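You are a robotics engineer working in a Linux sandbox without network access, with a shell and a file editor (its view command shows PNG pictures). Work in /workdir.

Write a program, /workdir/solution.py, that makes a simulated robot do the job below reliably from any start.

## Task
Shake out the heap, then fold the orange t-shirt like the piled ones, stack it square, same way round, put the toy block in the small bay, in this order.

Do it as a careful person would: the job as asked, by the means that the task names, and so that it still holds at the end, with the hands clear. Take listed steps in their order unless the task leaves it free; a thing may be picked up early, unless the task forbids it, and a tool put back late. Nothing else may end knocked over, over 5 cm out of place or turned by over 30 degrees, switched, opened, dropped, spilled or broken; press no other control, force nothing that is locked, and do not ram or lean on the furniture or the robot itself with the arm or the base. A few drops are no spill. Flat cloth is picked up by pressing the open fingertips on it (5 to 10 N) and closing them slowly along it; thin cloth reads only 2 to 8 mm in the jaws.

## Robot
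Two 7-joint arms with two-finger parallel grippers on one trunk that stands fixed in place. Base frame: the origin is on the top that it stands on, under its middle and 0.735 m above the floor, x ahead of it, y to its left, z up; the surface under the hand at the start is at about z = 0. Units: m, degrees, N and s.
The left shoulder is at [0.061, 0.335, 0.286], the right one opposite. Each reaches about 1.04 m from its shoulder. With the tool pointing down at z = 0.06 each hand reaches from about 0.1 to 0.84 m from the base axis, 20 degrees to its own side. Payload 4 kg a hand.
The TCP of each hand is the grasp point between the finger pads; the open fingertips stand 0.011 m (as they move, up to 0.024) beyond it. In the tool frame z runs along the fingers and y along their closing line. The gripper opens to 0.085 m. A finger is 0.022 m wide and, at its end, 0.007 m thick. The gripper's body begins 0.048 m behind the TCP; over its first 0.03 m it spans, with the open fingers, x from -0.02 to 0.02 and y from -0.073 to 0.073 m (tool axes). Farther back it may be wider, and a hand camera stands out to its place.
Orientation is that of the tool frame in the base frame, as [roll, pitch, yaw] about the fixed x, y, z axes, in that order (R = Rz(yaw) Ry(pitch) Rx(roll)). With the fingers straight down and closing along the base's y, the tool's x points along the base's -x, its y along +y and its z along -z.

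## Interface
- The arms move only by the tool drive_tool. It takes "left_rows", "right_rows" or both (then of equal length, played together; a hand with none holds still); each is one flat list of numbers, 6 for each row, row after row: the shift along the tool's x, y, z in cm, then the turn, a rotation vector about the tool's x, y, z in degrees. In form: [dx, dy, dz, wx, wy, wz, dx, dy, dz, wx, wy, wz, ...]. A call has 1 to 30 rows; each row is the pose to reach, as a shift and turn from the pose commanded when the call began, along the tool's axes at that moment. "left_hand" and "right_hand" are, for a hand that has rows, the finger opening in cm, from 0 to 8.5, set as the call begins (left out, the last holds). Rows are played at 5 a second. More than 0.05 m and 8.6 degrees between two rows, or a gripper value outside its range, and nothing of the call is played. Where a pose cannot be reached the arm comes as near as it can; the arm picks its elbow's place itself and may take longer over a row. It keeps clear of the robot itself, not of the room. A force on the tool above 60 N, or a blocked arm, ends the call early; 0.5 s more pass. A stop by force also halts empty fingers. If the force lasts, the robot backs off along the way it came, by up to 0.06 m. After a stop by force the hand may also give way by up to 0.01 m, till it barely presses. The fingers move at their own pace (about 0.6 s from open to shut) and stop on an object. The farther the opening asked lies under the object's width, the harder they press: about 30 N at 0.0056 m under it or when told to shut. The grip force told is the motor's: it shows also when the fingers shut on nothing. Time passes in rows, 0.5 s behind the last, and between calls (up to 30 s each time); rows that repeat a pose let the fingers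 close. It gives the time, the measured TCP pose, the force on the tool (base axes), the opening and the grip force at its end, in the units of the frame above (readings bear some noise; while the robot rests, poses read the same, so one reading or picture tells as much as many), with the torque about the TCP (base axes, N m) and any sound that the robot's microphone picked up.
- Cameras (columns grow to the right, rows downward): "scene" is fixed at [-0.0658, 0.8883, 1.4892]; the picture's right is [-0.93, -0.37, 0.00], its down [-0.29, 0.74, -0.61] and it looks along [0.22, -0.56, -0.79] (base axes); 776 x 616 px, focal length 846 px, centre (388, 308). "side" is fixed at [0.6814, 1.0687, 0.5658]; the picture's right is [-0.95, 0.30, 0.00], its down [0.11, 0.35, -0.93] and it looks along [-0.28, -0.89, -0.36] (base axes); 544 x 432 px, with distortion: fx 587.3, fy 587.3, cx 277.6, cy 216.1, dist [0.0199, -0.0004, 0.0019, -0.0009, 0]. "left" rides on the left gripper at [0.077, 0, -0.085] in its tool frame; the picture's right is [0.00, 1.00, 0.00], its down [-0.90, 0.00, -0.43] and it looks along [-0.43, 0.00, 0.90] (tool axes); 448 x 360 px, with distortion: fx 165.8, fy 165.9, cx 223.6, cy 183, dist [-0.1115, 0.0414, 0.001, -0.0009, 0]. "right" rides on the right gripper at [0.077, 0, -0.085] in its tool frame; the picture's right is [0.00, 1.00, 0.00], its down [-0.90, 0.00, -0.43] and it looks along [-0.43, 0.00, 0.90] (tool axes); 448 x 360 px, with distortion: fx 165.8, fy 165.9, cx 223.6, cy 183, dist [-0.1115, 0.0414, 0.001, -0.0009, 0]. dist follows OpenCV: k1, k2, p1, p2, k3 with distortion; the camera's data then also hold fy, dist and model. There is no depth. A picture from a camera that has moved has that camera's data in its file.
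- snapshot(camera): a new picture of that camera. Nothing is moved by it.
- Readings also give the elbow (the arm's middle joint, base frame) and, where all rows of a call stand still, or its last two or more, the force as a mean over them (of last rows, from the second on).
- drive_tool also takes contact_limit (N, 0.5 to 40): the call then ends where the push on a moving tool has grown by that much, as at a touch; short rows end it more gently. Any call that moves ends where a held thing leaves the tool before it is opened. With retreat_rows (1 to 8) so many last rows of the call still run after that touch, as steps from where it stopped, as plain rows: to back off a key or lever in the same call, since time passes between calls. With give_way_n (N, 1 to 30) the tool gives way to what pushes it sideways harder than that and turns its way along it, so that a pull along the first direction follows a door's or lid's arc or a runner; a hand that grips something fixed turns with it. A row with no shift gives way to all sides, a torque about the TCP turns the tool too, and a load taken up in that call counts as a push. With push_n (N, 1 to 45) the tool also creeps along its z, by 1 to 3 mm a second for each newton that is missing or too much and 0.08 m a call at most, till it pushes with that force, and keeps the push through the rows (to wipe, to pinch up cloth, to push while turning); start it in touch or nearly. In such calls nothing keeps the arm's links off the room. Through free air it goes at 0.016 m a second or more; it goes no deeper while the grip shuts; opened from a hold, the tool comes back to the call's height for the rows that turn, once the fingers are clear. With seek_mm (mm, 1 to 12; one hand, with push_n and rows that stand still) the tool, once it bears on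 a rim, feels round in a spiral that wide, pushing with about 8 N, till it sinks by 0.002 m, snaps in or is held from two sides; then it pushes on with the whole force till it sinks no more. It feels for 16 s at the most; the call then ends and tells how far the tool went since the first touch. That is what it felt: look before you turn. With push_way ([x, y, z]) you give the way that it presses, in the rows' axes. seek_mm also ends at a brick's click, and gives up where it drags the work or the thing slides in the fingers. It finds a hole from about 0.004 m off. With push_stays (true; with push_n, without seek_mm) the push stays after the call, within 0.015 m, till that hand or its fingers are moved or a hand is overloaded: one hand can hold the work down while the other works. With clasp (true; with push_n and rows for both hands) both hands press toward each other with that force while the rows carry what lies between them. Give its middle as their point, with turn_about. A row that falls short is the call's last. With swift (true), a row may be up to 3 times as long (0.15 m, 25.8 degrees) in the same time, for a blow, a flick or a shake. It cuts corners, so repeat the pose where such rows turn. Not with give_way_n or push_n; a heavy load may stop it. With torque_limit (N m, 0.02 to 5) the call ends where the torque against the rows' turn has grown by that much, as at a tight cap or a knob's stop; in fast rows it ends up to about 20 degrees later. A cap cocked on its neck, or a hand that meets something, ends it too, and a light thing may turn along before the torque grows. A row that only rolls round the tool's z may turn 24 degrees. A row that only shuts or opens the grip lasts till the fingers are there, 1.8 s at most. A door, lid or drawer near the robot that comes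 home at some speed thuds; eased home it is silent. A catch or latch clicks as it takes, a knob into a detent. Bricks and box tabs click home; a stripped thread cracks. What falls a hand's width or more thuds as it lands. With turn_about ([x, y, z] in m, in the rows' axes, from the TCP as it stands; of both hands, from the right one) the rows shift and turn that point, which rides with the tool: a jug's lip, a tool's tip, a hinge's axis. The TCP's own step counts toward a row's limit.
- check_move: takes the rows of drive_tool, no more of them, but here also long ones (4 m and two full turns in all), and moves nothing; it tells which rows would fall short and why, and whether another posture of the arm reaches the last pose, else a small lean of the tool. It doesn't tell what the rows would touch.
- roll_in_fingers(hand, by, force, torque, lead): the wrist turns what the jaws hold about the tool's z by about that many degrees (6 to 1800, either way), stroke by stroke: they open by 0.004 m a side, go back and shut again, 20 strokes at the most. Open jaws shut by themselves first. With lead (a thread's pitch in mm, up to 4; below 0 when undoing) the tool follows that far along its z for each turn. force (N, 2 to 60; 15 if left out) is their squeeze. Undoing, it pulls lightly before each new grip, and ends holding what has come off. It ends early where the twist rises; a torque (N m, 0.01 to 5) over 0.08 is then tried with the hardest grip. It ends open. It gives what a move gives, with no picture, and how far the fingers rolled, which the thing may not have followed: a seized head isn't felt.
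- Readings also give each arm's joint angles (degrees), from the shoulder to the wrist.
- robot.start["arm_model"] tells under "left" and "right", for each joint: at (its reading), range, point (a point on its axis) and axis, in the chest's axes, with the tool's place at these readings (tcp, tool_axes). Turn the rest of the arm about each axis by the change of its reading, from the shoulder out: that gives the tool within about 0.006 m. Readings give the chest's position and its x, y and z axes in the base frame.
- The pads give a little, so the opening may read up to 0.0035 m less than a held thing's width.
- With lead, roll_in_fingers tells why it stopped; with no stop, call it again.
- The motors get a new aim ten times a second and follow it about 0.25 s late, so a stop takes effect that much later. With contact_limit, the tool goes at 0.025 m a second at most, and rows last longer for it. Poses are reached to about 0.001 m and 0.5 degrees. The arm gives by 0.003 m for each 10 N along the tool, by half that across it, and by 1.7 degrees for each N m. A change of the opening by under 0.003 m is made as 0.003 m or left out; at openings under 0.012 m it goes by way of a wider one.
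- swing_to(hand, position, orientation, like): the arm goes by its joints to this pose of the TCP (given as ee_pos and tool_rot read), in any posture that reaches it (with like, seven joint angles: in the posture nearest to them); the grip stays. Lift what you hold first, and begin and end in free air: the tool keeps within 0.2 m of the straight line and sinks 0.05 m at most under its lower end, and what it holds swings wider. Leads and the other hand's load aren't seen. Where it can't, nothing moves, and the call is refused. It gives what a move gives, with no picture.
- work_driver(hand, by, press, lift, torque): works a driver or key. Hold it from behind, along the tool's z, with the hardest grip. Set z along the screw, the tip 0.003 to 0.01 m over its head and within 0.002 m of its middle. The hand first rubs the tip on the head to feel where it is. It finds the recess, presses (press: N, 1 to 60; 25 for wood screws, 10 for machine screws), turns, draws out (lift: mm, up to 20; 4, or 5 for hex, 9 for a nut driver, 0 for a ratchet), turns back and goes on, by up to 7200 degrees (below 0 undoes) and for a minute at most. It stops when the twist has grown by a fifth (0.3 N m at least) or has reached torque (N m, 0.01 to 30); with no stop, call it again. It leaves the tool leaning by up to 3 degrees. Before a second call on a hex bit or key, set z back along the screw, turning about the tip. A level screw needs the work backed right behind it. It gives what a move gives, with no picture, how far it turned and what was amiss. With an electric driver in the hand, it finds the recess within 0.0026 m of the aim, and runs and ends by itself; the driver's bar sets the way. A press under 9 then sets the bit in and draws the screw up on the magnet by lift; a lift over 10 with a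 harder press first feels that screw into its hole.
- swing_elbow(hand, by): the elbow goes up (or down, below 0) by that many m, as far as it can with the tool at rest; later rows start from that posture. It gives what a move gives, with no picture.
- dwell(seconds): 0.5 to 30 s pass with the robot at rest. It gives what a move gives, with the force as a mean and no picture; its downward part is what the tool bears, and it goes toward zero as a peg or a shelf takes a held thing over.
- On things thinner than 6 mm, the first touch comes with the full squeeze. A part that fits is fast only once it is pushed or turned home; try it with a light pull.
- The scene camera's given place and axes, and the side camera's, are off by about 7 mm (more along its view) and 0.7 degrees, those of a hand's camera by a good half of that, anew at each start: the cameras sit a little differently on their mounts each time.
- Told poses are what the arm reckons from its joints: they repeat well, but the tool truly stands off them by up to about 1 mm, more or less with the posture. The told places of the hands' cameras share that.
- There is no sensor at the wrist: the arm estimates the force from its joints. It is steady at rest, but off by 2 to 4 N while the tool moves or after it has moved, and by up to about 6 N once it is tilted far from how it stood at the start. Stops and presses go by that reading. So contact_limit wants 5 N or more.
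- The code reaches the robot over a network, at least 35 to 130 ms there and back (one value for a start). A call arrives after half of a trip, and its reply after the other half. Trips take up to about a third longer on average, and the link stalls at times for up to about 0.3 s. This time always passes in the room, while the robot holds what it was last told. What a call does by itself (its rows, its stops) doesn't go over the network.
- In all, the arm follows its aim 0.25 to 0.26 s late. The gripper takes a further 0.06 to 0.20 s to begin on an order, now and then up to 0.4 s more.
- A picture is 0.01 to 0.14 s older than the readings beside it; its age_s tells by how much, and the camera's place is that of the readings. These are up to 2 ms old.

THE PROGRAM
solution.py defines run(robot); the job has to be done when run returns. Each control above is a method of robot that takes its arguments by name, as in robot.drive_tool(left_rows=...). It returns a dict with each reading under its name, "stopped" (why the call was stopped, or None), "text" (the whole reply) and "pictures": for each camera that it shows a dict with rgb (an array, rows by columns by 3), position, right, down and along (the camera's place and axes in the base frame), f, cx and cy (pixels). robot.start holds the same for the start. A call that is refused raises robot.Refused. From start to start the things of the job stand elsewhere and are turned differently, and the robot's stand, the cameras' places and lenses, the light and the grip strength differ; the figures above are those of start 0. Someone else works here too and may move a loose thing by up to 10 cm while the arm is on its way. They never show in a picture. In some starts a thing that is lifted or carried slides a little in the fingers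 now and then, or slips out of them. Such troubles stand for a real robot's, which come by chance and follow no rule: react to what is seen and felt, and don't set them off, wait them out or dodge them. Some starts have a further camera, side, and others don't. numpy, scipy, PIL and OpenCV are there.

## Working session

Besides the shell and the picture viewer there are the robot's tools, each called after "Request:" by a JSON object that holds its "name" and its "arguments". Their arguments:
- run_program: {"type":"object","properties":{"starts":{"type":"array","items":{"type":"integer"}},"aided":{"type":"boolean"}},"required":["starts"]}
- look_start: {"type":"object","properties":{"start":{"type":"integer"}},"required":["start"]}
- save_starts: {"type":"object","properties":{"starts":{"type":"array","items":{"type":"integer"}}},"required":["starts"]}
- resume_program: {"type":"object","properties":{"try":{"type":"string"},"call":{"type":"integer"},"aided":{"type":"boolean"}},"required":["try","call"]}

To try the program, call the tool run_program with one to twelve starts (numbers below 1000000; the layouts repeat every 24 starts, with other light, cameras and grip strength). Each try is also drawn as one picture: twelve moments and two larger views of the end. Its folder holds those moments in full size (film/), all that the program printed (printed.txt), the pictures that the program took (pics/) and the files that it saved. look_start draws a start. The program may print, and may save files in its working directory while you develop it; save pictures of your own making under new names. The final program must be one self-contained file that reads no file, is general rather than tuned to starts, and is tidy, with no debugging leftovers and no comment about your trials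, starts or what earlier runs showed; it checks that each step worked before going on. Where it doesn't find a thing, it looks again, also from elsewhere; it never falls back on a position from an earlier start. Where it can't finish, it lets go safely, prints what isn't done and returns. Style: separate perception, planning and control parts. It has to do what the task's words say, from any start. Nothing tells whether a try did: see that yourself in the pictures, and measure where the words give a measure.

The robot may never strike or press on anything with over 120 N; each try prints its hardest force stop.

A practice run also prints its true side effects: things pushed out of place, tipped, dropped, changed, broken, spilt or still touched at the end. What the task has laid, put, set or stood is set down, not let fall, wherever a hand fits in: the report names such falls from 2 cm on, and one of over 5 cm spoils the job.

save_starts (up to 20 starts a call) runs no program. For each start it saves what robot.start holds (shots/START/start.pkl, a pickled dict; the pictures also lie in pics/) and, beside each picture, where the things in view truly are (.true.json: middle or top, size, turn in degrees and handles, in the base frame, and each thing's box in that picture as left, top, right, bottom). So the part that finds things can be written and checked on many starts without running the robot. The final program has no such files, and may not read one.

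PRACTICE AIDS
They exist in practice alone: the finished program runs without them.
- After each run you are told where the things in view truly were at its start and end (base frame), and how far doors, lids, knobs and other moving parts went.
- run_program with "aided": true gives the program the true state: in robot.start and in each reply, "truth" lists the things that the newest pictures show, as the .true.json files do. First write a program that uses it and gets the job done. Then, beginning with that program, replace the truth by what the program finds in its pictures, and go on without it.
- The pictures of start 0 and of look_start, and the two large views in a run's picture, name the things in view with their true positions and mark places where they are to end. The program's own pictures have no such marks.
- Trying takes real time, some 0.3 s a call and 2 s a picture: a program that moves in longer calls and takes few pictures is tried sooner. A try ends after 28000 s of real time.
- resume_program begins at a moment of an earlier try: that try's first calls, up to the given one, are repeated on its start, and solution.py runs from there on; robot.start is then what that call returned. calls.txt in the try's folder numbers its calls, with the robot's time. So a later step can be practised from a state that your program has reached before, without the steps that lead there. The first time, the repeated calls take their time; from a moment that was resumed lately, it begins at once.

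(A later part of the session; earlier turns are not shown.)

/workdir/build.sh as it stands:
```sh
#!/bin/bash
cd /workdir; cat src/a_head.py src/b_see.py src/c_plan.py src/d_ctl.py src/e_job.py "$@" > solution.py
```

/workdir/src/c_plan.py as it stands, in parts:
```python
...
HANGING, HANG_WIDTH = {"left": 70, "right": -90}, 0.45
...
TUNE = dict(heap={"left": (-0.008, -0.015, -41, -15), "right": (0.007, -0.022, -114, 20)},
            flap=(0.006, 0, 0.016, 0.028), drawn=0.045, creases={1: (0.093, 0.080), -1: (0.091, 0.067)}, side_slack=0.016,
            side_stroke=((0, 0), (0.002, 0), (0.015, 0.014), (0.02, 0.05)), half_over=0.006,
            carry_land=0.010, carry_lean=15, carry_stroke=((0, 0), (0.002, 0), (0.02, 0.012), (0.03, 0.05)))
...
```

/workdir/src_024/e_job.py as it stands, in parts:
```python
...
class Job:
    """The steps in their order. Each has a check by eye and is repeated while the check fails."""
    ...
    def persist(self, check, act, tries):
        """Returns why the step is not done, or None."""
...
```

```bash
cd /workdir; python -m tools.heapgrip 25; python -m tools.flaps16 25; cat tools/heapgrip.py tools/flaps16.py
```

```text
25 3173/ 5   15    3   -1  -11    3    3  276  284  264  390  366  389  407  394 
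25 3197/ 5   20  -16    4   -9    3    4  280  306  246  386  373  382  402  392 
25 3221/ 5    5   -5    0   -7    4    3  286  311  260  402  394  411  412  393 
25 3245/ 5   18  -16   18  -29    2    2  272  293  234  378  367  371  396  381 
25 3269/ 5   16    1   11  -31    2    2  269  277  236  382  365  371  410  398 
25 3293/ 5   16    2   19  -32    2    4  274  278  245  402  396  408  414  397 
25 3328/16   17    2    4  -12    2    2  271  269  257  379  372  375  388  387 
25 3352/16   22  -13   -0  -11    2    3  276  296  252  379  369  372  394  384 
25 3376/16    9   -7    0  -11    3    3  282  284  269  392  368  397  409  391 
25 3400/16   16  -16   14  -29    2    3  277  295  249  402  382  405  414  399 
25 3424/16   14   -1   11  -27    2    3  273  288  262  392  387  400  404  393 
25 3448/16   17    3   27  -30    2    4  272  282  235  400  382  405  412  392 
            La   Ll   Ra   Rl   wl   wr  len  tipL tipR len1 b+11 b+6  b-6  b-11
mean         15   -5    9  -20    3    3  276  289  251  390  377  390  405  392
sd            4    8    9   10    1    0    5   12   11    9   11   15    8    5
[[-0.58 -0.18 -0.52 -0.52 -0.39 -0.6  -0.49 -0.33]
 [-0.35 -0.67  0.13  0.21  0.2   0.24  0.2   0.34]
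 [-0.56 -0.28 -0.75  0.3   0.3   0.23  0.32  0.11]
 [ 0.67  0.39  0.65 -0.21 -0.21 -0.13 -0.35 -0.27]
 [ 0.75  0.35  0.53  0.28  0.13  0.33  0.3   0.25]
 [ 0.24  0.28 -0.22  0.53  0.42  0.45  0.46  0.42]
 [ 1.    0.73  0.55  0.42  0.28  0.46  0.3   0.12]
 [ 0.73  1.    0.07  0.19  0.22  0.18  0.14 -0.07]
 [ 0.55  0.07  1.    0.14  0.07  0.28 -0.04  0.09]]
"""python -m tools.heapgrip RUN..: grips on the heap against the true corners, and what came of them"""
from tools.s import *
import re,ast
S=mod(); R=[]
def V(d,tag,cal,hands=S.HANDS): return [S.View(pk(f'{d}/{tag}_{h}.pkl'),0.02,cal[h]) for h in hands]
for run in sys.argv[1:]:
  for d in dirs(int(run)):
    n=int(d.split('start')[-1]); L=open(d+'/log.txt').read().split('\n'); txt='\n'.join(L)
    T=truth(n%24).get('orange t-shirt')
    c=re.search(r'cal \[(.*?)\] \[(.*?)\]',txt); cal=dict(zip(S.HANDS,[np.array(x.split(),float)/1000 for x in c.groups()] if c else [np.zeros(3)]*2))
    try:
        i=[k for k,l in enumerate(L) if l.startswith('heap strain')][0]; j=[k for k in range(i,len(L)) if "'left_hand': 0, 'right_hand': 0" in L[k]][0]
    except IndexError: continue
    P=[np.array(ast.literal_eval(re.search(r'\[.*?\]',L[j+k])[0])) for k in (1,2)]; W=[float(re.search(r' w (\S+)',L[j+k])[1]) for k in (1,2)]
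    r,l=np.array(T['own_corners'][2:])[:,:2]; F=S.Frame(l,S.heading_of(l-r)); G=S.Frame(r,F.heading)
    looks=[];name=None
    for q in L[j:]:
        if ' snap ' in q: name=q.split()[-1].split('_')[0]
        m=re.match(r'= is_spread (\w+) \[(.*?)\] (\S+) w (\S+) len (\S+) twist (\S+) \w+ \w+ \[(.*?)\]',q)
        if m: looks.append((name,S.Frame(np.array(m[2].split(),float),float(m[3])),float(m[5]),np.array(m[7].split(),float)))
    if len(looks)<2: continue
    (t0,F0,l0,tips),(t1,F1,l1,_)=looks[:2]
    sh=S.Shape(S.cloth_outline(V(d,t1,cal),F1.at(-.2),0.004),F1)
    try: b=[-sh.back(x) for x in (0.11,0.065,-0.065,-0.11)]
    except Exception: b=[np.nan]*4
    row=1000*np.r_[F.local(P[0]),G.local(P[1]),W,l0,-tips[0],-tips[2],l1,b]; R.append(row)
    print(run,'%4d/%2d'%(n,n%24),' '.join('%4.0f'%x for x in row), re.search(r'l (\S+)\*',' '.join(x for x in L[i:j] if x.strip().startswith('l ') and '*' in x).replace(' ',' l '))[1] if 0 else '')
print('            La   Ll   Ra   Rl   wl   wr  len  tipL tipR len1 b+11 b+6  b-6  b-11')
R=np.array(R); np.save('/tmp/H.npy',R); R=R[np.isfinite(R).all(1)&(R[:,9]>360)]; print('mean      ',' '.join('%4.0f'%x for x in R.mean(0))); print('sd        ',' '.join('%4.0f'%x for x in R.std(0)))
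np.set_printoptions(precision=2,suppress=True,linewidth=200); print(np.corrcoef(R.T)[:9,6:])
"""python -m tools.flaps16 RUN: the look before and after each flap"""
from tools.s import *
from tools.stages import fused
import re
S=mod(); ims=[]; res=0.0024
for d in dirs(int(sys.argv[1])):
    n=d.split('start')[-1]
    if sys.argv[2:] and n not in sys.argv[2:]: continue
    last=None; pend=None; row=[]
    for l in open(d+'/log.txt'):
        if ' snap ' in l: name=l.split()[-1].split('_')[0]
        m=re.match(r'= is_spread (\w+) \[(.*?)\] (\S+) w (\S+) len (\S+)',l)
        if m:
            F=S.Frame(np.array(m[2].split(),float),float(m[3])); cur=(name,F,m[5])
            if pend:
                for (t,F,L),h,c in ((last,0.34,-0.16),(cur,0.44,-0.21)):
                    pass
                a=fused(d,last[0],(0.2,0.5),res,0.006,last[1].heading+180,last[1].at(-0.23)); b=fused(d,cur[0],(0.24,0.5),res,0.006,cur[1].heading+180,cur[1].at(-0.32))
                o=np.vstack([a,b]); cv2.putText(o,'%s %s %s>%s'%(n,pend,last[2],cur[2]),(2,11),0,0.4,(0,0,255),1); row.append(o); pend=None
            last=cur
        if l.startswith('flap strain'): pend=pend or 'f'
        if l.startswith('FLAP'): pend='F'+l.split()[1]
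    ims+=(row+[np.zeros_like(row[0])]*3)[:3] if sys.argv[1]=='16' and row else row
cv2.imwrite('out/a.png',mont(ims,6,1.0,['']*len(ims)))
```

View /workdir/out/a.png

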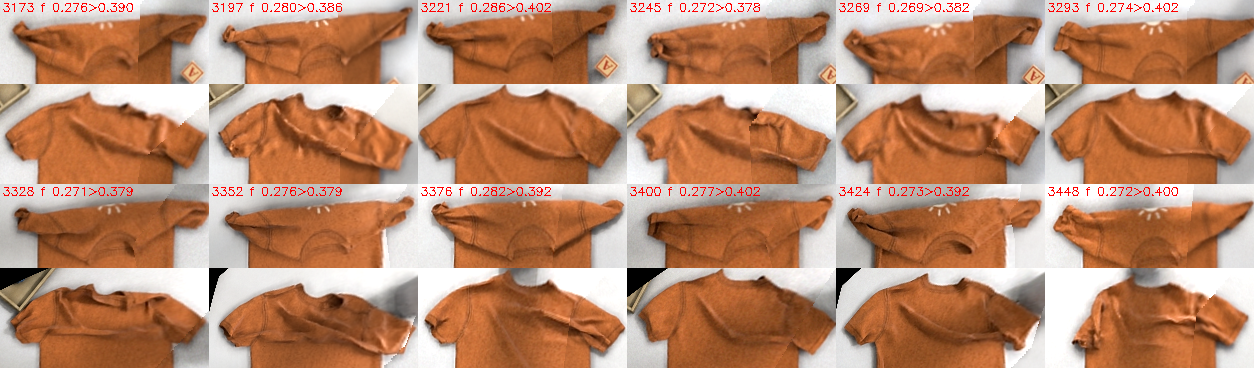

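```bash
cd /workdir; sed -e 's/res=0.0024/res=0.0012/' -e 's/mont(ims,6,/mont(ims,3,/' -e 's/(0.2,0.5)/(0.2,0.56)/' -e 's/(0.24,0.5)/(0.24,0.56)/' tools/flaps16.py > tools/flapsbig.py; python -m tools.flapsbig 25 3221 3376 3293 3448 3400 3424
```

```text
(no output)
```

View /workdir/out/a.png

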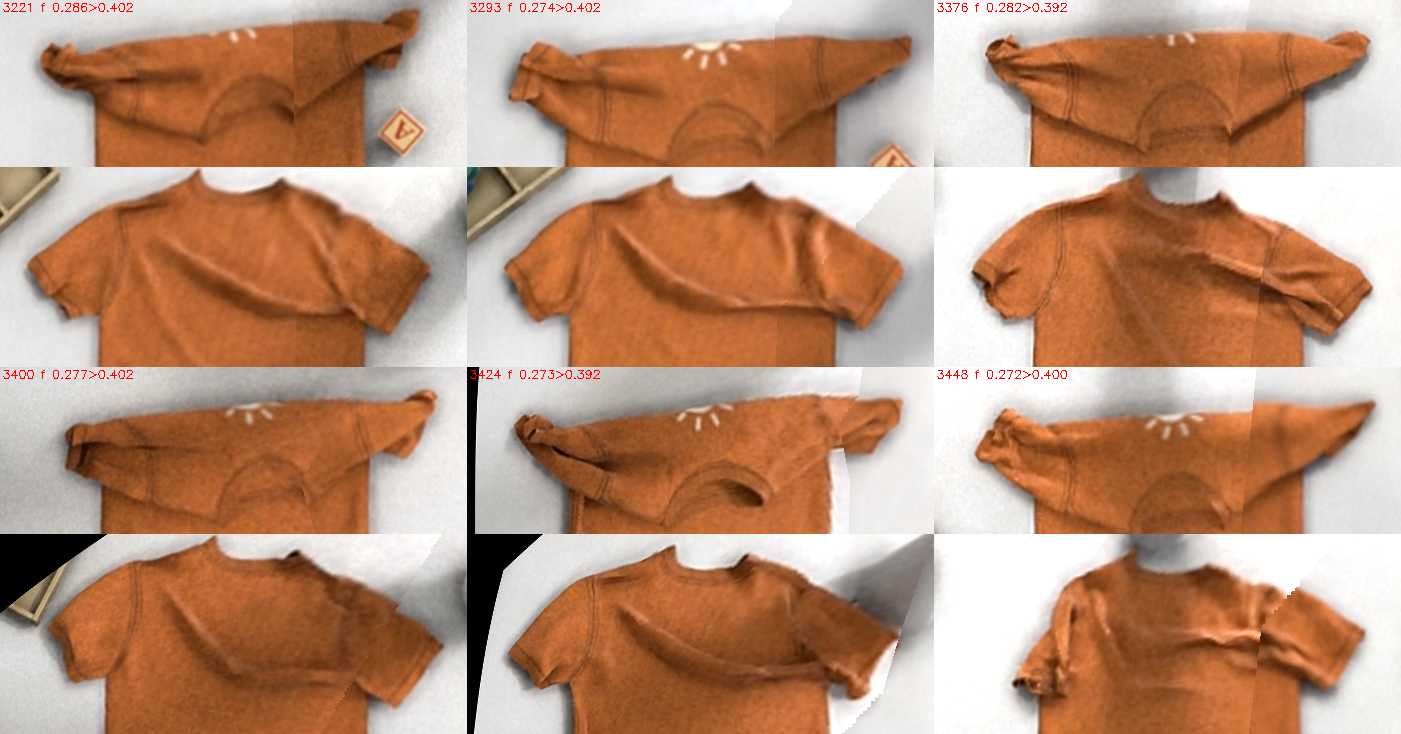

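```bash
cd /workdir; python -m tools.fin 24; cp out/a.png out/b.png; python -m tools.overlay 23 24; cat tools/overlay.py; cat tools/s.py; cat tools/stages.py
```

```text
2887 T 204x195 all [227 215] w [152 175 196 207 208 166] off [-4  0] 0.3 | box 64,100 -88,75 -108,-69 95,-110 neck [92 -8] top 88 open 0.26
2911 T 225x164 all [240 181] w [153 156 161 173 172 164] off [ 3 -4] -2.1 | box 93,69 -98,78 -105,-68 113,-91 neck [108  -7] top 94 open 0.25
2935 T 228x196 all [238 208] w [163 179 194 207 207 201] off [ 3 -1] -2.7 | box 103,93 -109,84 -112,-71 98,-101 neck [114  12] top 86 open 0.30
2975 F 188x212 all [244 236] w [198 226 214 200 190 174] off [18 27] 7.2 | box -53,131 -104,-97 10,-88 98,139 neck [111  16] top 103 open 0.28
2999 T 202x171 all [223 195] w [157 161 166 175 187 179] off [-2 -1] -0.9 | box -95,79 -95,-78 103,-95 68,95 neck [76 -9] top 89 open 0.23
3010 T 213x172 all [228 184] w [158 166 172 174 180 158] off [-1  1] -1.3 | box 97,74 -103,83 -112,-68 99,-81 neck [ 92 -13] top 86 open 0.26
3040 T 216x194 all [235 208] w [164 187 190 195 204 183] off [4 5] -4.0 | box 98,71 -90,84 -105,-73 102,-95 neck [ 96 -11] top 86 open 0.27
3060 -
3089 T 219x174 all [235 183] w [166 166 171 177 183 174] off [ 4 -3] -1.7 | box -102,77 -107,-71 105,-96 96,81 neck [111 -16] top 85 open 0.26
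3099 -
3124 T 219x162 all [239 169] w [156 158 165 164 163 141] off [1 3] 0.2 | box 89,83 -104,85 -105,-69 115,-54 neck [103   7] top 91 open 0.25
3149 T 218x189 all [229 200] w [172 182 185 193 196 183] off [1 1] -1.5 | box -103,92 -105,-81 94,-90 86,94 neck [101  -5] top 81 open 0.28
23 2639/23  214  188  236  201  213  183   21    1    1   12   18    6    6   12   10    1   76   -2
23 2652/12  215  191  222  208  207  186   10    6    5    8   13   11    9    8    4   -4   81   -2
23 2680/16  232  184  241  196  219  177    8    4    2    8   15    7    7   11    9  -10   80    0
23 2696/ 8  208  180  224  202  202  176   16   10    1   13   17   12    6   16    2   -5   76    2
23 2734/22  213  182  227  188  206  173   14    4    3    2   16    9    7    5    8    4   82   -1
23 2739/ 3  225  203  230  212  215  195    6    3    2    6   11    8    6    9    6   -1   86   -1
23 2761/ 1  219  192  231  200  210  185   10    4    0    7   14    8    5   11   10    1   83   -1
23 2786/ 2  214  190  224  204  204  183   11    1    4    9   16    6    9   12    4   -1   79    0
23 2817/ 9  219  195  230  205  210  188   10    2    3    8   14    6    8   12    7   -3   82   -2
23 2849/17  206  152  237  166  204  151   20    9    6   13   16   12   11   12    5  -15   69  -10
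23 2877/21  212  185  233  191  205  180    9    7    7    4   14   10   10    7   14    3   82   -2
24 2887/ 7  203  194  226  210  201  194   19    4    3   15   16    7    8   11    7   -5   74   -2
24 2911/ 7  223  163  238  180  216  159   14    9    1    8   16   11    6   10    6   -7   78   -2
24 2935/ 7  228  195  235  207  218  190    7    5    2    7   12    8    8    9    1   -9   81    0
24 2975/23  190  211  216  251  211  212   10    5   41   21   11   10   18   15    4   17   65   -4
24 2999/23  199  171  221  193  196  169   20   12    3    9   18   15    9    8    0   -4   72    1
24 3010/10  210  173  225  183  205  165   15    6    1    4   16   10    5    8   -6   -2   79    3
24 3040/16  215  193  226  209  207  185   14    2    4   11   18    7    8   14    3   -4   77   -1
24 3089/17  218  173  234  181  212  167   15    3    1    6   17    6    5    9    6   -7   80   -2
24 3124/ 4  219  160  237  165  212  154   16    3    2    4   19    6    7    7    2   -3   79   -1
24 3149/ 5  216  188  225  199  206  180    9    2    1    9   16    7    6   12   -2   -7   82    0
             fit  fit  min  min  pct  pct outF outL outB outR pF   pL   pB   pR  offA offL fill turn
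mean        214  184  229  198  209  179   13    5    4    9   15    9    8   10    5   -3   78   -1
sd           10   14    6   18    6   14    4    3    8    4    2    2    3    3    4    6    5    2
"""python -m tools.overlay RUN..: outlines of the stacked shirts in their own frame, with proxies for neatness"""
from tools.s import *
import re
S=mod(); res=0.0005; W=560; im=np.full((W,2*W,3),255,np.uint8); acc=np.zeros((W,W)); N=0; R=[]
px=lambda q:np.c_[W/2-q[:,1]/res,W/2-q[:,0]/res].astype(np.int32)
for run in sys.argv[1:]:
  for d in dirs(int(run)):
    txt=open(d+'/log.txt').read(); n=d.split('start')[-1]; fs=sorted(glob.glob(d+'/s5*_right.pkl'))
    if not fs: continue
    c=re.search(r'cal \[(.*?)\] \[(.*?)\]',txt); cal=np.array(c[2].split(),float)/1000
    P=re.findall(r'pile true \[(.*?)\] (\S+)',txt)[-1]; P=S.Frame(np.array(P[0].split(),float),float(P[1]))
    v=S.View(pk(fs[-1]),0.02,cal); g=S.Grid(S.Box(P.origin,P.heading,.36,.36),0.001); m=S.find_cloth([v],g,0.062); o=g.outline(m); B=S.fitted_box(o,P.heading); loc=B.local(o); pts=B.local(g.points[m])
    out=[loc[:,0].max()-B.length/2,loc[:,1].max()-B.width/2,-loc[:,0].min()-B.length/2,-loc[:,1].min()-B.width/2]
    lo,hi=np.percentile(pts,(2,98),axis=0); pout=[loc[:,0].max()-hi[0],loc[:,1].max()-hi[1],lo[0]-loc[:,0].min(),lo[1]-loc[:,1].min()]
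    mb=S.bounding_box(o).facing(P.heading); fill=m.sum()*1e-6/mb.length/mb.width
    row=np.r_[1000*np.r_[B.length,B.width,mb.length,mb.width,hi-lo,out,pout,P.local(mb.origin)],100*fill,S.wrap(mb.heading-P.heading)]
    print(run,'%4s/%2d'%(n,int(n)%24),' '.join('%4.0f'%x for x in row))
    if abs(S.wrap(B.heading-P.heading))<7:
        R.append(row); q=px(P.local(o)); cv2.polylines(im,[q],True,tuple(int(x) for x in np.random.randint(0,200,3)),1,cv2.LINE_AA); a=np.zeros((W,W),np.uint8); cv2.fillPoly(a,[q],1); acc+=a; N+=1
print('             fit  fit  min  min  pct  pct outF outL outB outR pF   pL   pB   pR  offA offL fill turn'); R=np.array(R); print('mean      ',' '.join('%4.0f'%x for x in R.mean(0))); print('sd        ',' '.join('%4.0f'%x for x in R.std(0)))
im[:,W:]=(255-200*acc/N)[...,None].astype(np.uint8)
for l,w,c in ((.229,.189,(0,0,255)),(.217,.178,(0,160,0))):
    for k in (0,W): cv2.polylines(im,[px(S.Box((0,0),0,l,w).corners())+(k,0)],True,c,1)
cv2.imwrite('out/a.png',im)
from tools.v import *
import json,time
def mod(parts=('a_head','b_see')):
    g={}; exec(compile(''.join(open(f'/workdir/src/{p}.py').read() for p in parts),'src','exec'),g)
    import types; return types.SimpleNamespace(**g)
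def truth(i):
    T={}
    for f in glob.glob(f'/workdir/shots/{i}/pics/*.true.json'):
        for t in json.load(open(f))['things']: T[t['name']]=t
    return T
def start(i): return pk(f'/workdir/shots/{i}/start.pkl')
"""python -m tools.stages RUN tags [starts]: overhead views of the shirt at the tagged looks."""
from tools.s import *
S=mod()
def fused(d,tag,size=0.56,res=0.002,z=0.005,heading=None,centre=None):
    P=[pk(f) for f in sorted(glob.glob(f'{d}/{tag}_left.pkl')+glob.glob(f'{d}/{tag}_right.pkl'))]
    if not P: return None
    V=[S.View(p,0.03) for p in P]
    if centre is None:
        m=S.find_cloth(V,S.TABLE_GRID,z); centre=S.TABLE_GRID.points[m].mean(0) if m is not None else np.mean([p['position'][:2] for p in P],0)
    if heading is None: heading=S.heading_of(P[0]['position']-P[1]['position'])-90 if len(P)>1 else 0
    size=np.broadcast_to(size,2)
    g=S.Grid(S.Box(centre,heading,*size),res); X=np.dstack([g.points,np.full(g.points.shape[:2],z)]); out=np.zeros(X.shape); best=np.full(X.shape[:2],9.)
    for v in V:
        u,w=v.project(X); im=cv2.remap(v.camera['rgb'].astype(np.float32),u,w,cv2.INTER_CUBIC)*np.median(v.image/(v.camera['rgb']+4.),axis=(0,1))
        dist=np.linalg.norm(X-v.position,axis=2)+(cv2.remap(v.clear,u,w,cv2.INTER_LINEAR)<0.99)-0.15*(v is V[-1]); k=dist<best; out[k]=im[k]; best=np.minimum(best,dist)
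    return np.ascontiguousarray(np.clip(out*235,0,255).astype(np.uint8)[::-1,::-1,::-1])
if __name__=='__main__':
    run=int(sys.argv[1]); tags=sys.argv[2].split(','); res=float(sys.argv[3]); cols=int(sys.argv[4]); only=sys.argv[5:]
    ims=[];lab=[]
    for t in tags:
        for d in dirs(run):
            n=d.split('start')[-1]
            if only and n not in only: continue
            small=t[:2] in ('s4','s5','he')
            o=fused(d,t,0.34 if small else 0.54,res*(0.34/0.54 if small else 1),z=0.06 if t[:2]=='s5' else 0.015 if t[:2]=='s4' else 0.005)
            if o is not None: ims.append(o); lab.append(n+' '+t)
    cv2.imwrite('out/a.png',mont(ims,cols,1.0,lab))
```

View /workdir/out/b.png

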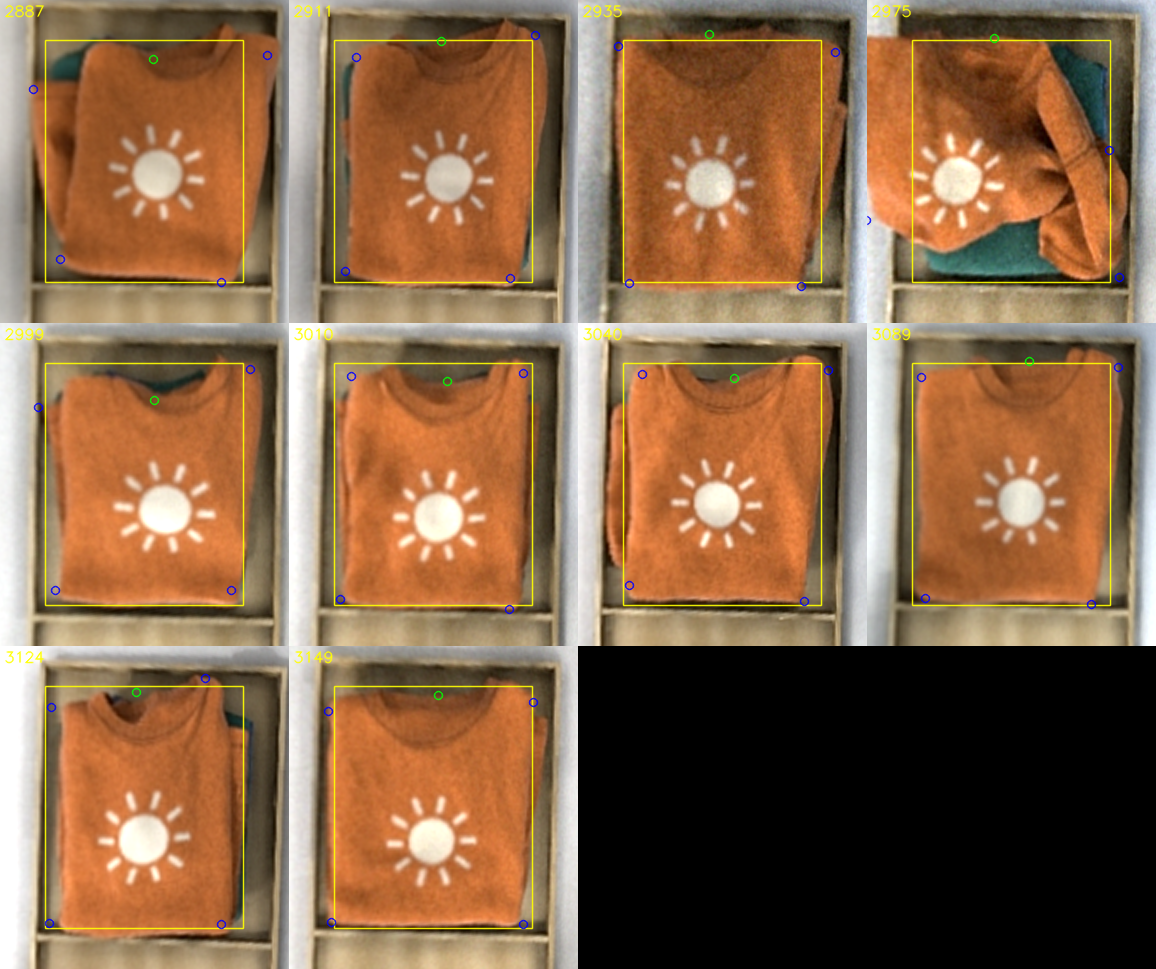

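```bash
cd /workdir; cat > exp/vary26.py <<'EOF'

L0, L1, L2 = (-0.008, -0.015, -41, -15), (-0.012, -0.002, 0, -15), (-0.011, -0.012, -41, 15)
R0, R1, R2 = (0.007, -0.022, -114, 20), (0.017, -0.044, -114, 20), (0.02, -0.044, -145, 12)
HEAPS = [(L0, R0, 95), (L0, R0, 125), (L1, R0, 95), (L1, R0, 125), (L2, R0, 95), (L2, R0, 125)]
def VARY(k):
    a, b, HANGING['left'] = HEAPS[k % 6]; TUNE['heap'] = dict(left=a, right=b)
def _run(robot):
    job = Job(robot)
    if job.persist(job.is_surveyed, job.survey, 3): return
    job.persist(job.is_spread, job.spread, 2)
EOF
./build.sh exp/dbg.py exp/vary26.py; cat tools/mock2.py | head -80
```

```text
"""Kinematic stand-in with crude pictures: catches logic errors before a real try."""
from tools.s import *
from scipy.spatial.transform import Rotation as Rot
import runpy
HN=('left','right')
def fr(o,h):
    h=np.radians(h); A=np.array([[np.cos(h),np.sin(h)],[-np.sin(h),np.cos(h)]]); return lambda P: np.array(o[:2])+np.array(P,float)@A
def rect(l,w,c=0): return [(c+l/2,w/2),(c+l/2,-w/2),(c-l/2,-w/2),(c-l/2,w/2)]
def sym(P): return P+[(a,-b) for a,b in P[::-1]]
class Refused(Exception): pass
class Mock:
    Refused=Refused
    def __init__(s,i):
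        s.start=start(i); s.T=truth(i); s.start['truth']=list(s.T.values()); s.t=0; s.stage=0; s.held=False; s.i=i
        s.pose={h:(np.array(s.start[h+'_ee_pos']),Rot.from_euler('xyz',s.start[h+'_tool_rot'],degrees=True).as_matrix()) for h in HN}; s.w=dict.fromkeys(HN,0.085)
        S=mod(); s.wall=S.find_back_wall([S.View(p,0.085 if n in HN else None) for n,p in s.start['pictures'].items()])
        sh=s.T['orange t-shirt']; n=np.array(sh['neck'])-sh['centre']
        s.cloth=fr(sh['centre'],np.degrees(np.arctan2(n[1],n[0])))([(.086,-.096),(.129,-.019),(.08,.05),(0,.08),(-.092,.08),(-.09,0),(-.06,-.07)]); s.cz=0.005
        s.block=np.array(s.T['toy block']['centre'][:2]); s.byaw=s.T['toy block']['yaw']; s.rows=0
    def reply(s):
        r=dict(s.start); r['time_s']=round(s.t,1); r['text']=''; r['stopped']=None
        for h in HN:
            sh=np.array([.061,.335*(1 if h=='left' else -1),.286]); r[h+'_elbow']=sh+(0,0,.4); r[h+'_joint angles']=[0,30,0,80,0,80,0]
        for h in HN: r[h+'_ee_pos']=s.pose[h][0].round(4); r[h+'_tool_rot']=Rot.from_matrix(s.pose[h][1]).as_euler('xyz',degrees=True); r[h+'_grip_width']=s.w[h]
        return r
    def snapshot(s,camera):
        p=dict(s.start['pictures'][camera])
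        if camera in HN:
            t,R=s.pose[camera]; p.update(position=t+R@[.077,0,-.085],right=R@[0,1,0],down=R@[-.9027,0,-.4302],along=R@[-.4302,0,.9027])
            v,u=np.indices((360,448)); K=np.array([[p['f'],0,p['cx']],[0,p['fy'],p['cy']],[0,0,1]])
            xy=cv2.undistortPoints(np.c_[u.ravel(),v.ravel()].astype(float)[:,None],K,np.array(p['dist']))[:,0]
            d=p['along']+xy[:,:1]*p['right']+xy[:,1:]*p['down']; im=np.full((360*448,3),170,np.uint8)
            te=s.T['folded teal t-shirt']; P=fr(te['centre'],te['yaw']+90)
            polys=[(P(rect(.36,.25,-.031)),.018,(120,105,80)),(P(rect(.205,.172)),.04,(45,80,77)),(P(rect(.01,.07,.06)),.047,(38,68,66)),*[(fr(s.block,s.byaw)(rect(.04,.04)),z,(160,112,85)) for z in (.004,.022,.04)],(s.cloth,s.cz,(140,80,43))]+[(q,.005,(105,60,32)) for q in getattr(s,'lines',[])]
            for k,c in enumerate([(110,45,42),(150,130,60),(50,85,64),(50,72,98)]): polys.append((fr(s.wall.origin,s.wall.heading)(np.array(rect(.05,.06))+(0,.1*k-.15)),.03,c))
            for poly,z,c in polys:
                k=(z-p['position'][2])/np.minimum(d[:,2],-1e-3); X=p['position'][:2]+k[:,None]*d[:,:2]
                m=np.zeros((1200,2000),np.uint8); cv2.fillPoly(m,[np.rint((poly[:,::-1]+(1,.2))*1000).astype(np.int32)],1)
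                I=np.rint((X+(.2,1))*1000).astype(int); ok=(I>=0).all(1)&(I<(1200,2000)).all(1); ok[ok]=m[I[ok,0],I[ok,1]]>0; im[ok]=c
            p['rgb']=im.reshape(360,448,3)
        r=s.reply(); r['pictures']={camera:p}; return r
    def tips(s): return [s.pose[h][0]+.024*s.pose[h][1][:,2] for h in HN]
    def release(s):
        a,b=s.tips(); d=a-b; h=np.degrees(np.arctan2(d[1],d[0]))-90; s.stage+=1
        if s.stage==1:
            s.F=fr(fr((a+b)/2,h)([(.287,-.028)])[0],h-4); s.cloth=s.F(sym([(0,.157),(-.21,.157),(-.25,.235),(-.285,.23)])); s.lines=[s.F([(-.18,k*.07),(-.177,k*.07),(-.212,k*.15),(-.215,k*.15)]) for k in (1,-1)]
        if s.stage==2: F0=s.F; s.F=lambda P: F0(np.array(P,float)-(.04,0)); s.lines=[]; s.cloth=s.F(sym([(0,.157),(-.27,.157),(-.28,.21),(-.33,.24),(-.38,.16),(-.426,.055)]))
        if s.stage==3: s.cloth=s.F([(0,.09),(-.41,.09),(-.426,.05),(-.426,-.055),(-.38,-.16),(-.33,-.24),(-.28,-.21),(-.27,-.157),(0,-.157)])
        if s.stage==4: s.cloth=s.F(sym([(0,.09),(-.405,.09),(-.426,.055)])); s.cz=.008
        if s.stage==5: s.cloth=s.F(sym([(0.015,.055),(0,.09),(-.2,.09)])); s.cz=.015
        if s.stage==6: s.cloth=fr((a+b)/2,h)(rect(.21,.18,.09)); s.cz=.06
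    def drive_tool(s,left_rows=None,right_rows=None,swift=False,left_hand=None,right_hand=None,**kw):
        rows={h:np.array(r).reshape(-1,6) for h,r in (('left',left_rows),('right',right_rows)) if r is not None}
        g=dict(left=left_hand,right=right_hand)
        if s.held=='cloth' and sum(bool(g[h]) for h in HN)==1 and not getattr(s,'half',0): s.half=1
        elif s.held and any(g[h] for h in HN):
            s.half=0
            if s.held=='cloth': s.release()
            else: s.block=s.tips()[HN.index(s.held)][:2]
            s.held=False
        for h in HN:
            if g[h] is not None: s.w[h]=max(g[h]/100,0.003)
        for h,t in zip(HN,s.tips()):
            if g[h] is not None and np.linalg.norm(t[:2]-s.block)<0.02 and t[2]<.04 and g[h]<4: s.held=h; s.w[h]=0.039
        if left_hand==0 and right_hand==0: s.held='cloth'
        for h,r in rows.items():
            assert 1<=len(r)<=30; s.rows+=len(r)/2
            r=np.r_[np.zeros((1,6)),r]; k=3 if swift else 1
            assert np.linalg.norm(np.diff(r[:,:3],axis=0),axis=1).max()<5*k,'step'
            q=Rot.from_rotvec(r[:,3:],degrees=True); assert np.degrees((q[:-1].inv()*q[1:]).magnitude()).max()<8.6*k,'turn'
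            p,R=s.pose[h]; s.pose[h]=(p+R@r[-1,:3]/100,R@q[-1].as_matrix())
        s.t+=0.3+0.2*len(r); return s.reply()
    def check_move(s,**k): return dict(text='every row is in reach')
    def dwell(s,seconds): s.t+=seconds; return s.reply()
    def swing_elbow(s,**k): return s.reply()
    def swing_to(s,**k): return s.reply()
def go(k,path='/workdir/solution.py'):
    d=f'/tmp/mock_start{k}'; os.makedirs(d,exist_ok=True); os.chdir(d)
    m=Mock(k%24); runpy.run_path(path)['run'](m); os.chdir('/workdir'); return m
if __name__=='__main__':
```

Request:
{"name": "run_program", "arguments": {"starts": [3461,3485,3509,3533,3557,3581,3609,3633,3657,3681,3705,3729], "aided": true}}

```text
start 3461: the program ran to its end; ended at 76 s after 37 calls; force stops 0; side effects: none; picture: runs/026_start3461/film.png
truly, at the start (base frame, m): orange t-shirt middle [0.716, 0.005, 0.032], its own corners (two of the hem, then the upper outer ends) [[0.637, 0.004, 0.001], [0.71, 0.009, 0.001], [0.762, -0.095, 0.001], [0.664, 0.084, 0.001]], the middle of its top edge [0.799, -0.021, 0.005], 21% lying open; toy block middle [0.37, 0.342, 0.02], turned -108.0 degrees; small bay top [0.261, -0.289, 0.005], turned -111.0 degrees; folded teal t-shirt middle [0.421, -0.347, 0.036], turned -110.0 degrees; memory tray middle [0.39, -0.339, 0.009], turned -111.0 degrees; folded blue t-shirt middle [0.427, -0.356, 0.015], turned -113.0 degrees
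truly, at the end (base frame, m): orange t-shirt middle [0.342, 0.087, 0.006], its own corners (two of the hem, then the upper outer ends) [[0.366, 0.321, 0.011], [0.597, 0.151, 0.013], [0.435, -0.14, 0.014], [0.16, 0.212, 0.019]], the middle of its top edge [0.223, -0.026, 0.002], 84% lying open; toy block middle [0.37, 0.342, 0.02], turned -108.0 degrees; small bay top [0.261, -0.289, 0.005], turned -111.0 degrees

start 3485: the program ran to its end; ended at 81 s after 39 calls; force stops 0; side effects: none; picture: runs/026_start3485/film.png
truly, at the start (base frame, m): orange t-shirt middle [0.716, 0.005, 0.032], its own corners (two of the hem, then the upper outer ends) [[0.637, 0.004, 0.001], [0.71, 0.009, 0.001], [0.762, -0.095, 0.001], [0.664, 0.084, 0.001]], the middle of its top edge [0.799, -0.021, 0.005], 21% lying open; toy block middle [0.37, 0.342, 0.02], turned -108.0 degrees; small bay top [0.261, -0.289, 0.005], turned -111.0 degrees; folded teal t-shirt middle [0.421, -0.347, 0.036], turned -110.0 degrees; folded blue t-shirt middle [0.427, -0.356, 0.015], turned -113.0 degrees; memory tray middle [0.39, -0.339, 0.009], turned -111.0 degrees
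truly, at the end (base frame, m): orange t-shirt middle [0.366, 0.097, 0.004], its own corners (two of the hem, then the upper outer ends) [[0.451, 0.353, 0.002], [0.639, 0.098, 0.002], [0.424, -0.134, 0.014], [0.158, 0.227, 0.009]], the middle of its top edge [0.212, -0.009, 0.002], 95% lying open; toy block middle [0.37, 0.342, 0.02], turned -108.0 degrees; small bay top [0.261, -0.289, 0.005], turned -111.0 degrees

start 3509: the program ran to its end; ended at 79 s after 41 calls; force stops 0; side effects: none; picture: runs/026_start3509/film.png
truly, at the start (base frame, m): orange t-shirt middle [0.716, 0.005, 0.032], its own corners (two of the hem, then the upper outer ends) [[0.637, 0.004, 0.001], [0.71, 0.009, 0.001], [0.762, -0.095, 0.001], [0.664, 0.084, 0.001]], the middle of its top edge [0.799, -0.021, 0.005], 21% lying open; toy block middle [0.37, 0.342, 0.02], turned -108.0 degrees; small bay top [0.261, -0.289, 0.005], turned -111.0 degrees; folded teal t-shirt middle [0.421, -0.347, 0.036], turned -110.0 degrees; memory tray middle [0.39, -0.339, 0.009], turned -111.0 degrees; folded blue t-shirt middle [0.427, -0.356, 0.015], turned -113.0 degrees
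truly, at the end (base frame, m): orange t-shirt middle [0.369, 0.103, 0.004], its own corners (two of the hem, then the upper outer ends) [[0.435, 0.359, 0.01], [0.641, 0.128, 0.009], [0.45, -0.117, 0.017], [0.144, 0.216, 0.013]], the middle of its top edge [0.232, -0.012, 0.002], 93% lying open; toy block middle [0.37, 0.342, 0.02], turned -108.0 degrees; small bay top [0.261, -0.289, 0.005], turned -111.0 degrees

start 3533: the program ran to its end; ended at 89 s after 40 calls; force stops 0; side effects: none; picture: runs/026_start3533/film.png
truly, at the start (base frame, m): orange t-shirt middle [0.716, 0.005, 0.032], its own corners (two of the hem, then the upper outer ends) [[0.637, 0.004, 0.001], [0.71, 0.009, 0.001], [0.762, -0.095, 0.001], [0.664, 0.084, 0.001]], the middle of its top edge [0.799, -0.021, 0.005], 21% lying open; toy block middle [0.37, 0.342, 0.02], turned -108.0 degrees; small bay top [0.261, -0.289, 0.005], turned -111.0 degrees; folded teal t-shirt middle [0.421, -0.347, 0.036], turned -110.0 degrees; folded blue t-shirt middle [0.427, -0.356, 0.015], turned -113.0 degrees; memory tray middle [0.39, -0.339, 0.009], turned -111.0 degrees
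truly, at the end (base frame, m): orange t-shirt middle [0.39, 0.099, 0.004], its own corners (two of the hem, then the upper outer ends) [[0.483, 0.35, 0.008], [0.664, 0.092, 0.003], [0.44, -0.137, 0.015], [0.188, 0.232, 0.003]], the middle of its top edge [0.235, -0.005, 0.002], 94% lying open; toy block middle [0.37, 0.342, 0.02], turned -108.0 degrees; small bay top [0.261, -0.289, 0.005], turned -111.0 degrees

start 3557: the program ran to its end; ended at 104 s after 45 calls; force stops 0; side effects: none; picture: runs/026_start3557/film.png
truly, at the start (base frame, m): orange t-shirt middle [0.716, 0.005, 0.032], its own corners (two of the hem, then the upper outer ends) [[0.637, 0.004, 0.001], [0.71, 0.009, 0.001], [0.762, -0.095, 0.001], [0.664, 0.084, 0.001]], the middle of its top edge [0.799, -0.021, 0.005], 21% lying open; toy block middle [0.37, 0.342, 0.02], turned -108.0 degrees; small bay top [0.261, -0.289, 0.005], turned -111.0 degrees; folded teal t-shirt middle [0.421, -0.347, 0.036], turned -110.0 degrees; folded blue t-shirt middle [0.427, -0.356, 0.015], turned -113.0 degrees; memory tray middle [0.39, -0.339, 0.009], turned -111.0 degrees
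truly, at the end (base frame, m): orange t-shirt middle [0.384, 0.102, 0.004], its own corners (two of the hem, then the upper outer ends) [[0.47, 0.314, 0.002], [0.655, 0.091, 0.002], [0.418, -0.147, 0.01], [0.191, 0.24, 0.003]], the middle of its top edge [0.224, 0.012, 0.002], 94% lying open; toy block middle [0.37, 0.342, 0.02], turned -108.0 degrees; small bay top [0.261, -0.289, 0.005], turned -111.0 degrees

start 3581: the program ran to its end; ended at 87 s after 39 calls; force stops 0; side effects: none; picture: runs/026_start3581/film.png
truly, at the start (base frame, m): orange t-shirt middle [0.716, 0.005, 0.032], its own corners (two of the hem, then the upper outer ends) [[0.637, 0.004, 0.001], [0.71, 0.009, 0.001], [0.762, -0.095, 0.001], [0.664, 0.084, 0.001]], the middle of its top edge [0.799, -0.021, 0.005], 21% lying open; toy block middle [0.37, 0.342, 0.02], turned -108.0 degrees; small bay top [0.261, -0.289, 0.005], turned -111.0 degrees; folded teal t-shirt middle [0.421, -0.347, 0.036], turned -110.0 degrees; folded blue t-shirt middle [0.427, -0.356, 0.015], turned -113.0 degrees; memory tray middle [0.39, -0.339, 0.009], turned -111.0 degrees; blue towel middle [0.727, -0.367, 0.01], its own corners [[0.596, -0.551, 0.001], [0.817, -0.59, 0.001], [0.802, -0.139, 0.001], [0.628, -0.177, 0.001]], 59% lying open
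truly, at the end (base frame, m): orange t-shirt middle [0.378, 0.097, 0.004], its own corners (two of the hem, then the upper outer ends) [[0.491, 0.34, 0.007], [0.652, 0.073, 0.002], [0.407, -0.148, 0.008], [0.182, 0.248, 0.006]], the middle of its top edge [0.21, -0.006, 0.002], 96% lying open; toy block middle [0.37, 0.342, 0.02], turned -108.0 degrees; small bay top [0.261, -0.289, 0.005], turned -111.0 degrees

start 3609: the program ran to its end; ended at 88 s after 40 calls; force stops 0; side effects: none; picture: runs/026_start3609/film.png
truly, at the start (base frame, m): orange t-shirt middle [0.666, 0.212, 0.032], its own corners (two of the hem, then the upper outer ends) [[0.592, 0.184, 0.001], [0.659, 0.213, 0.001], [0.743, 0.132, 0.001], [0.591, 0.269, 0.001]], the middle of its top edge [0.753, 0.215, 0.005], 20% lying open; toy block middle [0.356, 0.425, 0.02], turned -79.0 degrees; small bay top [0.244, -0.36, 0.005], turned -91.0 degrees; folded teal t-shirt middle [0.414, -0.36, 0.036], turned -90.0 degrees; folded blue t-shirt middle [0.424, -0.369, 0.015], turned -93.0 degrees; memory tray middle [0.383, -0.363, 0.009], turned -91.0 degrees
truly, at the end (base frame, m): orange t-shirt middle [0.352, 0.11, 0.004], its own corners (two of the hem, then the upper outer ends) [[0.62, 0.135, 0.002], [0.47, -0.132, 0.002], [0.152, -0.036, 0.012], [0.386, 0.342, 0.004]], the middle of its top edge [0.2, 0.197, 0.002], 93% lying open; toy block middle [0.356, 0.425, 0.02], turned -79.0 degrees; small bay top [0.244, -0.36, 0.005], turned -91.0 degrees

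start 3633: the program ran to its end; ended at 88 s after 41 calls; force stops 0; side effects: none; picture: runs/026_start3633/film.png
truly, at the start (base frame, m): orange t-shirt middle [0.666, 0.212, 0.032], its own corners (two of the hem, then the upper outer ends) [[0.592, 0.184, 0.001], [0.659, 0.213, 0.001], [0.743, 0.132, 0.001], [0.591, 0.269, 0.001]], the middle of its top edge [0.753, 0.215, 0.005], 20% lying open; toy block middle [0.356, 0.425, 0.02], turned -79.0 degrees; small bay top [0.244, -0.36, 0.005], turned -91.0 degrees; folded teal t-shirt middle [0.414, -0.36, 0.036], turned -90.0 degrees; folded blue t-shirt middle [0.424, -0.369, 0.015], turned -93.0 degrees; memory tray middle [0.383, -0.363, 0.009], turned -91.0 degrees
truly, at the end (base frame, m): orange t-shirt middle [0.38, 0.12, 0.004], its own corners (two of the hem, then the upper outer ends) [[0.469, 0.369, 0.003], [0.65, 0.111, 0.007], [0.436, -0.116, 0.011], [0.18, 0.251, 0.003]], the middle of its top edge [0.237, 0.027, 0.002], 92% lying open; toy block middle [0.356, 0.425, 0.02], turned -79.0 degrees; small bay top [0.244, -0.36, 0.005], turned -91.0 degrees
truly, parts that move: brown shipping box left bottom flap turns from 90 (shut) to 0 (open) degrees: 0 at the start, 0 to 0 on the way, 0 at the end; brown shipping box front bottom flap turns from 90 (shut) to 0 (open) degrees: 0 at the start, 0 to 0 on the way, 0 at the end; brown shipping box back bottom flap turns from 90 (shut) to 0 (open) degrees: 0 at the start, 0 to 0 on the way, 0 at the end

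start 3657: the program ran to its end; ended at 97 s after 43 calls; force stops 0; side effects: none; picture: runs/026_start3657/film.png
truly, at the start (base frame, m): orange t-shirt middle [0.666, 0.212, 0.032], its own corners (two of the hem, then the upper outer ends) [[0.592, 0.184, 0.001], [0.659, 0.213, 0.001], [0.743, 0.132, 0.001], [0.591, 0.269, 0.001]], the middle of its top edge [0.753, 0.215, 0.005], 20% lying open; toy block middle [0.356, 0.425, 0.02], turned -79.0 degrees; small bay top [0.244, -0.36, 0.005], turned -91.0 degrees; folded teal t-shirt middle [0.414, -0.36, 0.036], turned -90.0 degrees; folded blue t-shirt middle [0.424, -0.369, 0.015], turned -93.0 degrees; memory tray middle [0.383, -0.363, 0.009], turned -91.0 degrees; blue towel middle [0.727, -0.267, 0.01], its own corners [[0.596, -0.451, 0.001], [0.817, -0.49, 0.001], [0.802, -0.039, 0.001], [0.628, -0.077, 0.001]], 59% lying open
truly, at the end (base frame, m): orange t-shirt middle [0.352, 0.128, 0.004], its own corners (two of the hem, then the upper outer ends) [[0.593, 0.131, 0.002], [0.462, -0.118, 0.002], [0.219, -0.01, 0.023], [0.39, 0.362, 0.018]], the middle of its top edge [0.188, 0.21, 0.002], 90% lying open; toy block middle [0.356, 0.425, 0.02], turned -79.0 degrees; small bay top [0.244, -0.36, 0.005], turned -91.0 degrees

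start 3681: the program ran to its end; ended at 91 s after 41 calls; force stops 0; side effects: none; picture: runs/026_start3681/film.png
truly, at the start (base frame, m): orange t-shirt middle [0.666, 0.212, 0.032], its own corners (two of the hem, then the upper outer ends) [[0.592, 0.184, 0.001], [0.659, 0.213, 0.001], [0.743, 0.132, 0.001], [0.591, 0.269, 0.001]], the middle of its top edge [0.753, 0.215, 0.005], 20% lying open; toy block middle [0.356, 0.425, 0.02], turned -79.0 degrees; small bay top [0.244, -0.36, 0.005], turned -91.0 degrees; folded teal t-shirt middle [0.414, -0.36, 0.036], turned -90.0 degrees; folded blue t-shirt middle [0.424, -0.369, 0.015], turned -93.0 degrees; memory tray middle [0.383, -0.363, 0.009], turned -91.0 degrees; blue towel middle [0.727, -0.267, 0.01], its own corners [[0.596, -0.451, 0.001], [0.817, -0.49, 0.001], [0.802, -0.039, 0.001], [0.628, -0.077, 0.001]], 59% lying open
truly, at the end (base frame, m): orange t-shirt middle [0.369, 0.082, 0.003], its own corners (two of the hem, then the upper outer ends) [[0.495, 0.32, 0.002], [0.642, 0.043, 0.008], [0.391, -0.164, 0.015], [0.159, 0.242, 0.007]], the middle of its top edge [0.195, -0.012, 0.002], 97% lying open; toy block middle [0.356, 0.425, 0.02], turned -79.0 degrees; small bay top [0.244, -0.36, 0.005], turned -91.0 degrees
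truly, parts that move: brown shipping box left bottom flap turns from 90 (shut) to 0 (open) degrees: 0 at the start, 0 to 0 on the way, 0 at the end; brown shipping box front bottom flap turns from 90 (shut) to 0 (open) degrees: 0 at the start, 0 to 0 on the way, 0 at the end; brown shipping box back bottom flap turns from 90 (shut) to 0 (open) degrees: 0 at the start, 0 to 0 on the way, 0 at the end

start 3705: the program ran to its end; ended at 83 s after 40 calls; force stops 0; side effects: none; picture: runs/026_start3705/film.png
truly, at the start (base frame, m): orange t-shirt middle [0.666, 0.212, 0.032], its own corners (two of the hem, then the upper outer ends) [[0.592, 0.184, 0.001], [0.659, 0.213, 0.001], [0.743, 0.132, 0.001], [0.591, 0.269, 0.001]], the middle of its top edge [0.753, 0.215, 0.005], 20% lying open; toy block middle [0.356, 0.425, 0.02], turned -79.0 degrees; small bay top [0.244, -0.36, 0.005], turned -91.0 degrees; folded teal t-shirt middle [0.414, -0.36, 0.036], turned -90.0 degrees; folded blue t-shirt middle [0.424, -0.369, 0.015], turned -93.0 degrees; memory tray middle [0.383, -0.363, 0.009], turned -91.0 degrees; blue towel middle [0.727, -0.267, 0.01], its own corners [[0.596, -0.451, 0.001], [0.817, -0.49, 0.001], [0.802, -0.039, 0.001], [0.628, -0.077, 0.001]], 59% lying open
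truly, at the end (base frame, m): orange t-shirt middle [0.344, 0.088, 0.004], its own corners (two of the hem, then the upper outer ends) [[0.47, 0.327, 0.002], [0.616, 0.049, 0.003], [0.359, -0.164, 0.013], [0.173, 0.24, 0.004]], the middle of its top edge [0.179, 0.006, 0.002], 94% lying open; toy block middle [0.356, 0.425, 0.02], turned -79.0 degrees; small bay top [0.244, -0.36, 0.005], turned -91.0 degrees
truly, parts that move: brown shipping box left bottom flap turns from 90 (shut) to 0 (open) degrees: 0 at the start, 0 to 0 on the way, 0 at the end; brown shipping box front bottom flap turns from 90 (shut) to 0 (open) degrees: 0 at the start, 0 to 0 on the way, 0 at the end; brown shipping box back bottom flap turns from 90 (shut) to 0 (open) degrees: 0 at the start, 0 to 0 on the way, 0 at the end

start 3729: the program ran to its end; ended at 87 s after 39 calls; force stops 0; side effects: none; picture: runs/026_start3729/film.png
truly, at the start (base frame, m): orange t-shirt middle [0.666, 0.212, 0.032], its own corners (two of the hem, then the upper outer ends) [[0.592, 0.184, 0.001], [0.659, 0.213, 0.001], [0.743, 0.132, 0.001], [0.591, 0.269, 0.001]], the middle of its top edge [0.753, 0.215, 0.005], 20% lying open; toy block middle [0.356, 0.425, 0.02], turned -79.0 degrees; small bay top [0.244, -0.36, 0.005], turned -91.0 degrees; folded teal t-shirt middle [0.414, -0.36, 0.036], turned -90.0 degrees; folded blue t-shirt middle [0.424, -0.369, 0.015], turned -93.0 degrees; memory tray middle [0.383, -0.363, 0.009], turned -91.0 degrees; blue towel middle [0.727, -0.267, 0.01], its own corners [[0.596, -0.451, 0.001], [0.817, -0.49, 0.001], [0.802, -0.039, 0.001], [0.628, -0.077, 0.001]], 59% lying open; packet of labels middle [0.871, 0.332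, 0.025], turned -93.0 degrees
truly, at the end (base frame, m): orange t-shirt middle [0.372, 0.086, 0.004], its own corners (two of the hem, then the upper outer ends) [[0.502, 0.32, 0.002], [0.643, 0.04, 0.002], [0.39, -0.151, 0.015], [0.2, 0.241, 0.003]], the middle of its top edge [0.205, 0.005, 0.002], 94% lying open; toy block middle [0.356, 0.425, 0.02], turned -79.0 degrees; small bay top [0.244, -0.36, 0.005], turned -91.0 degrees
```

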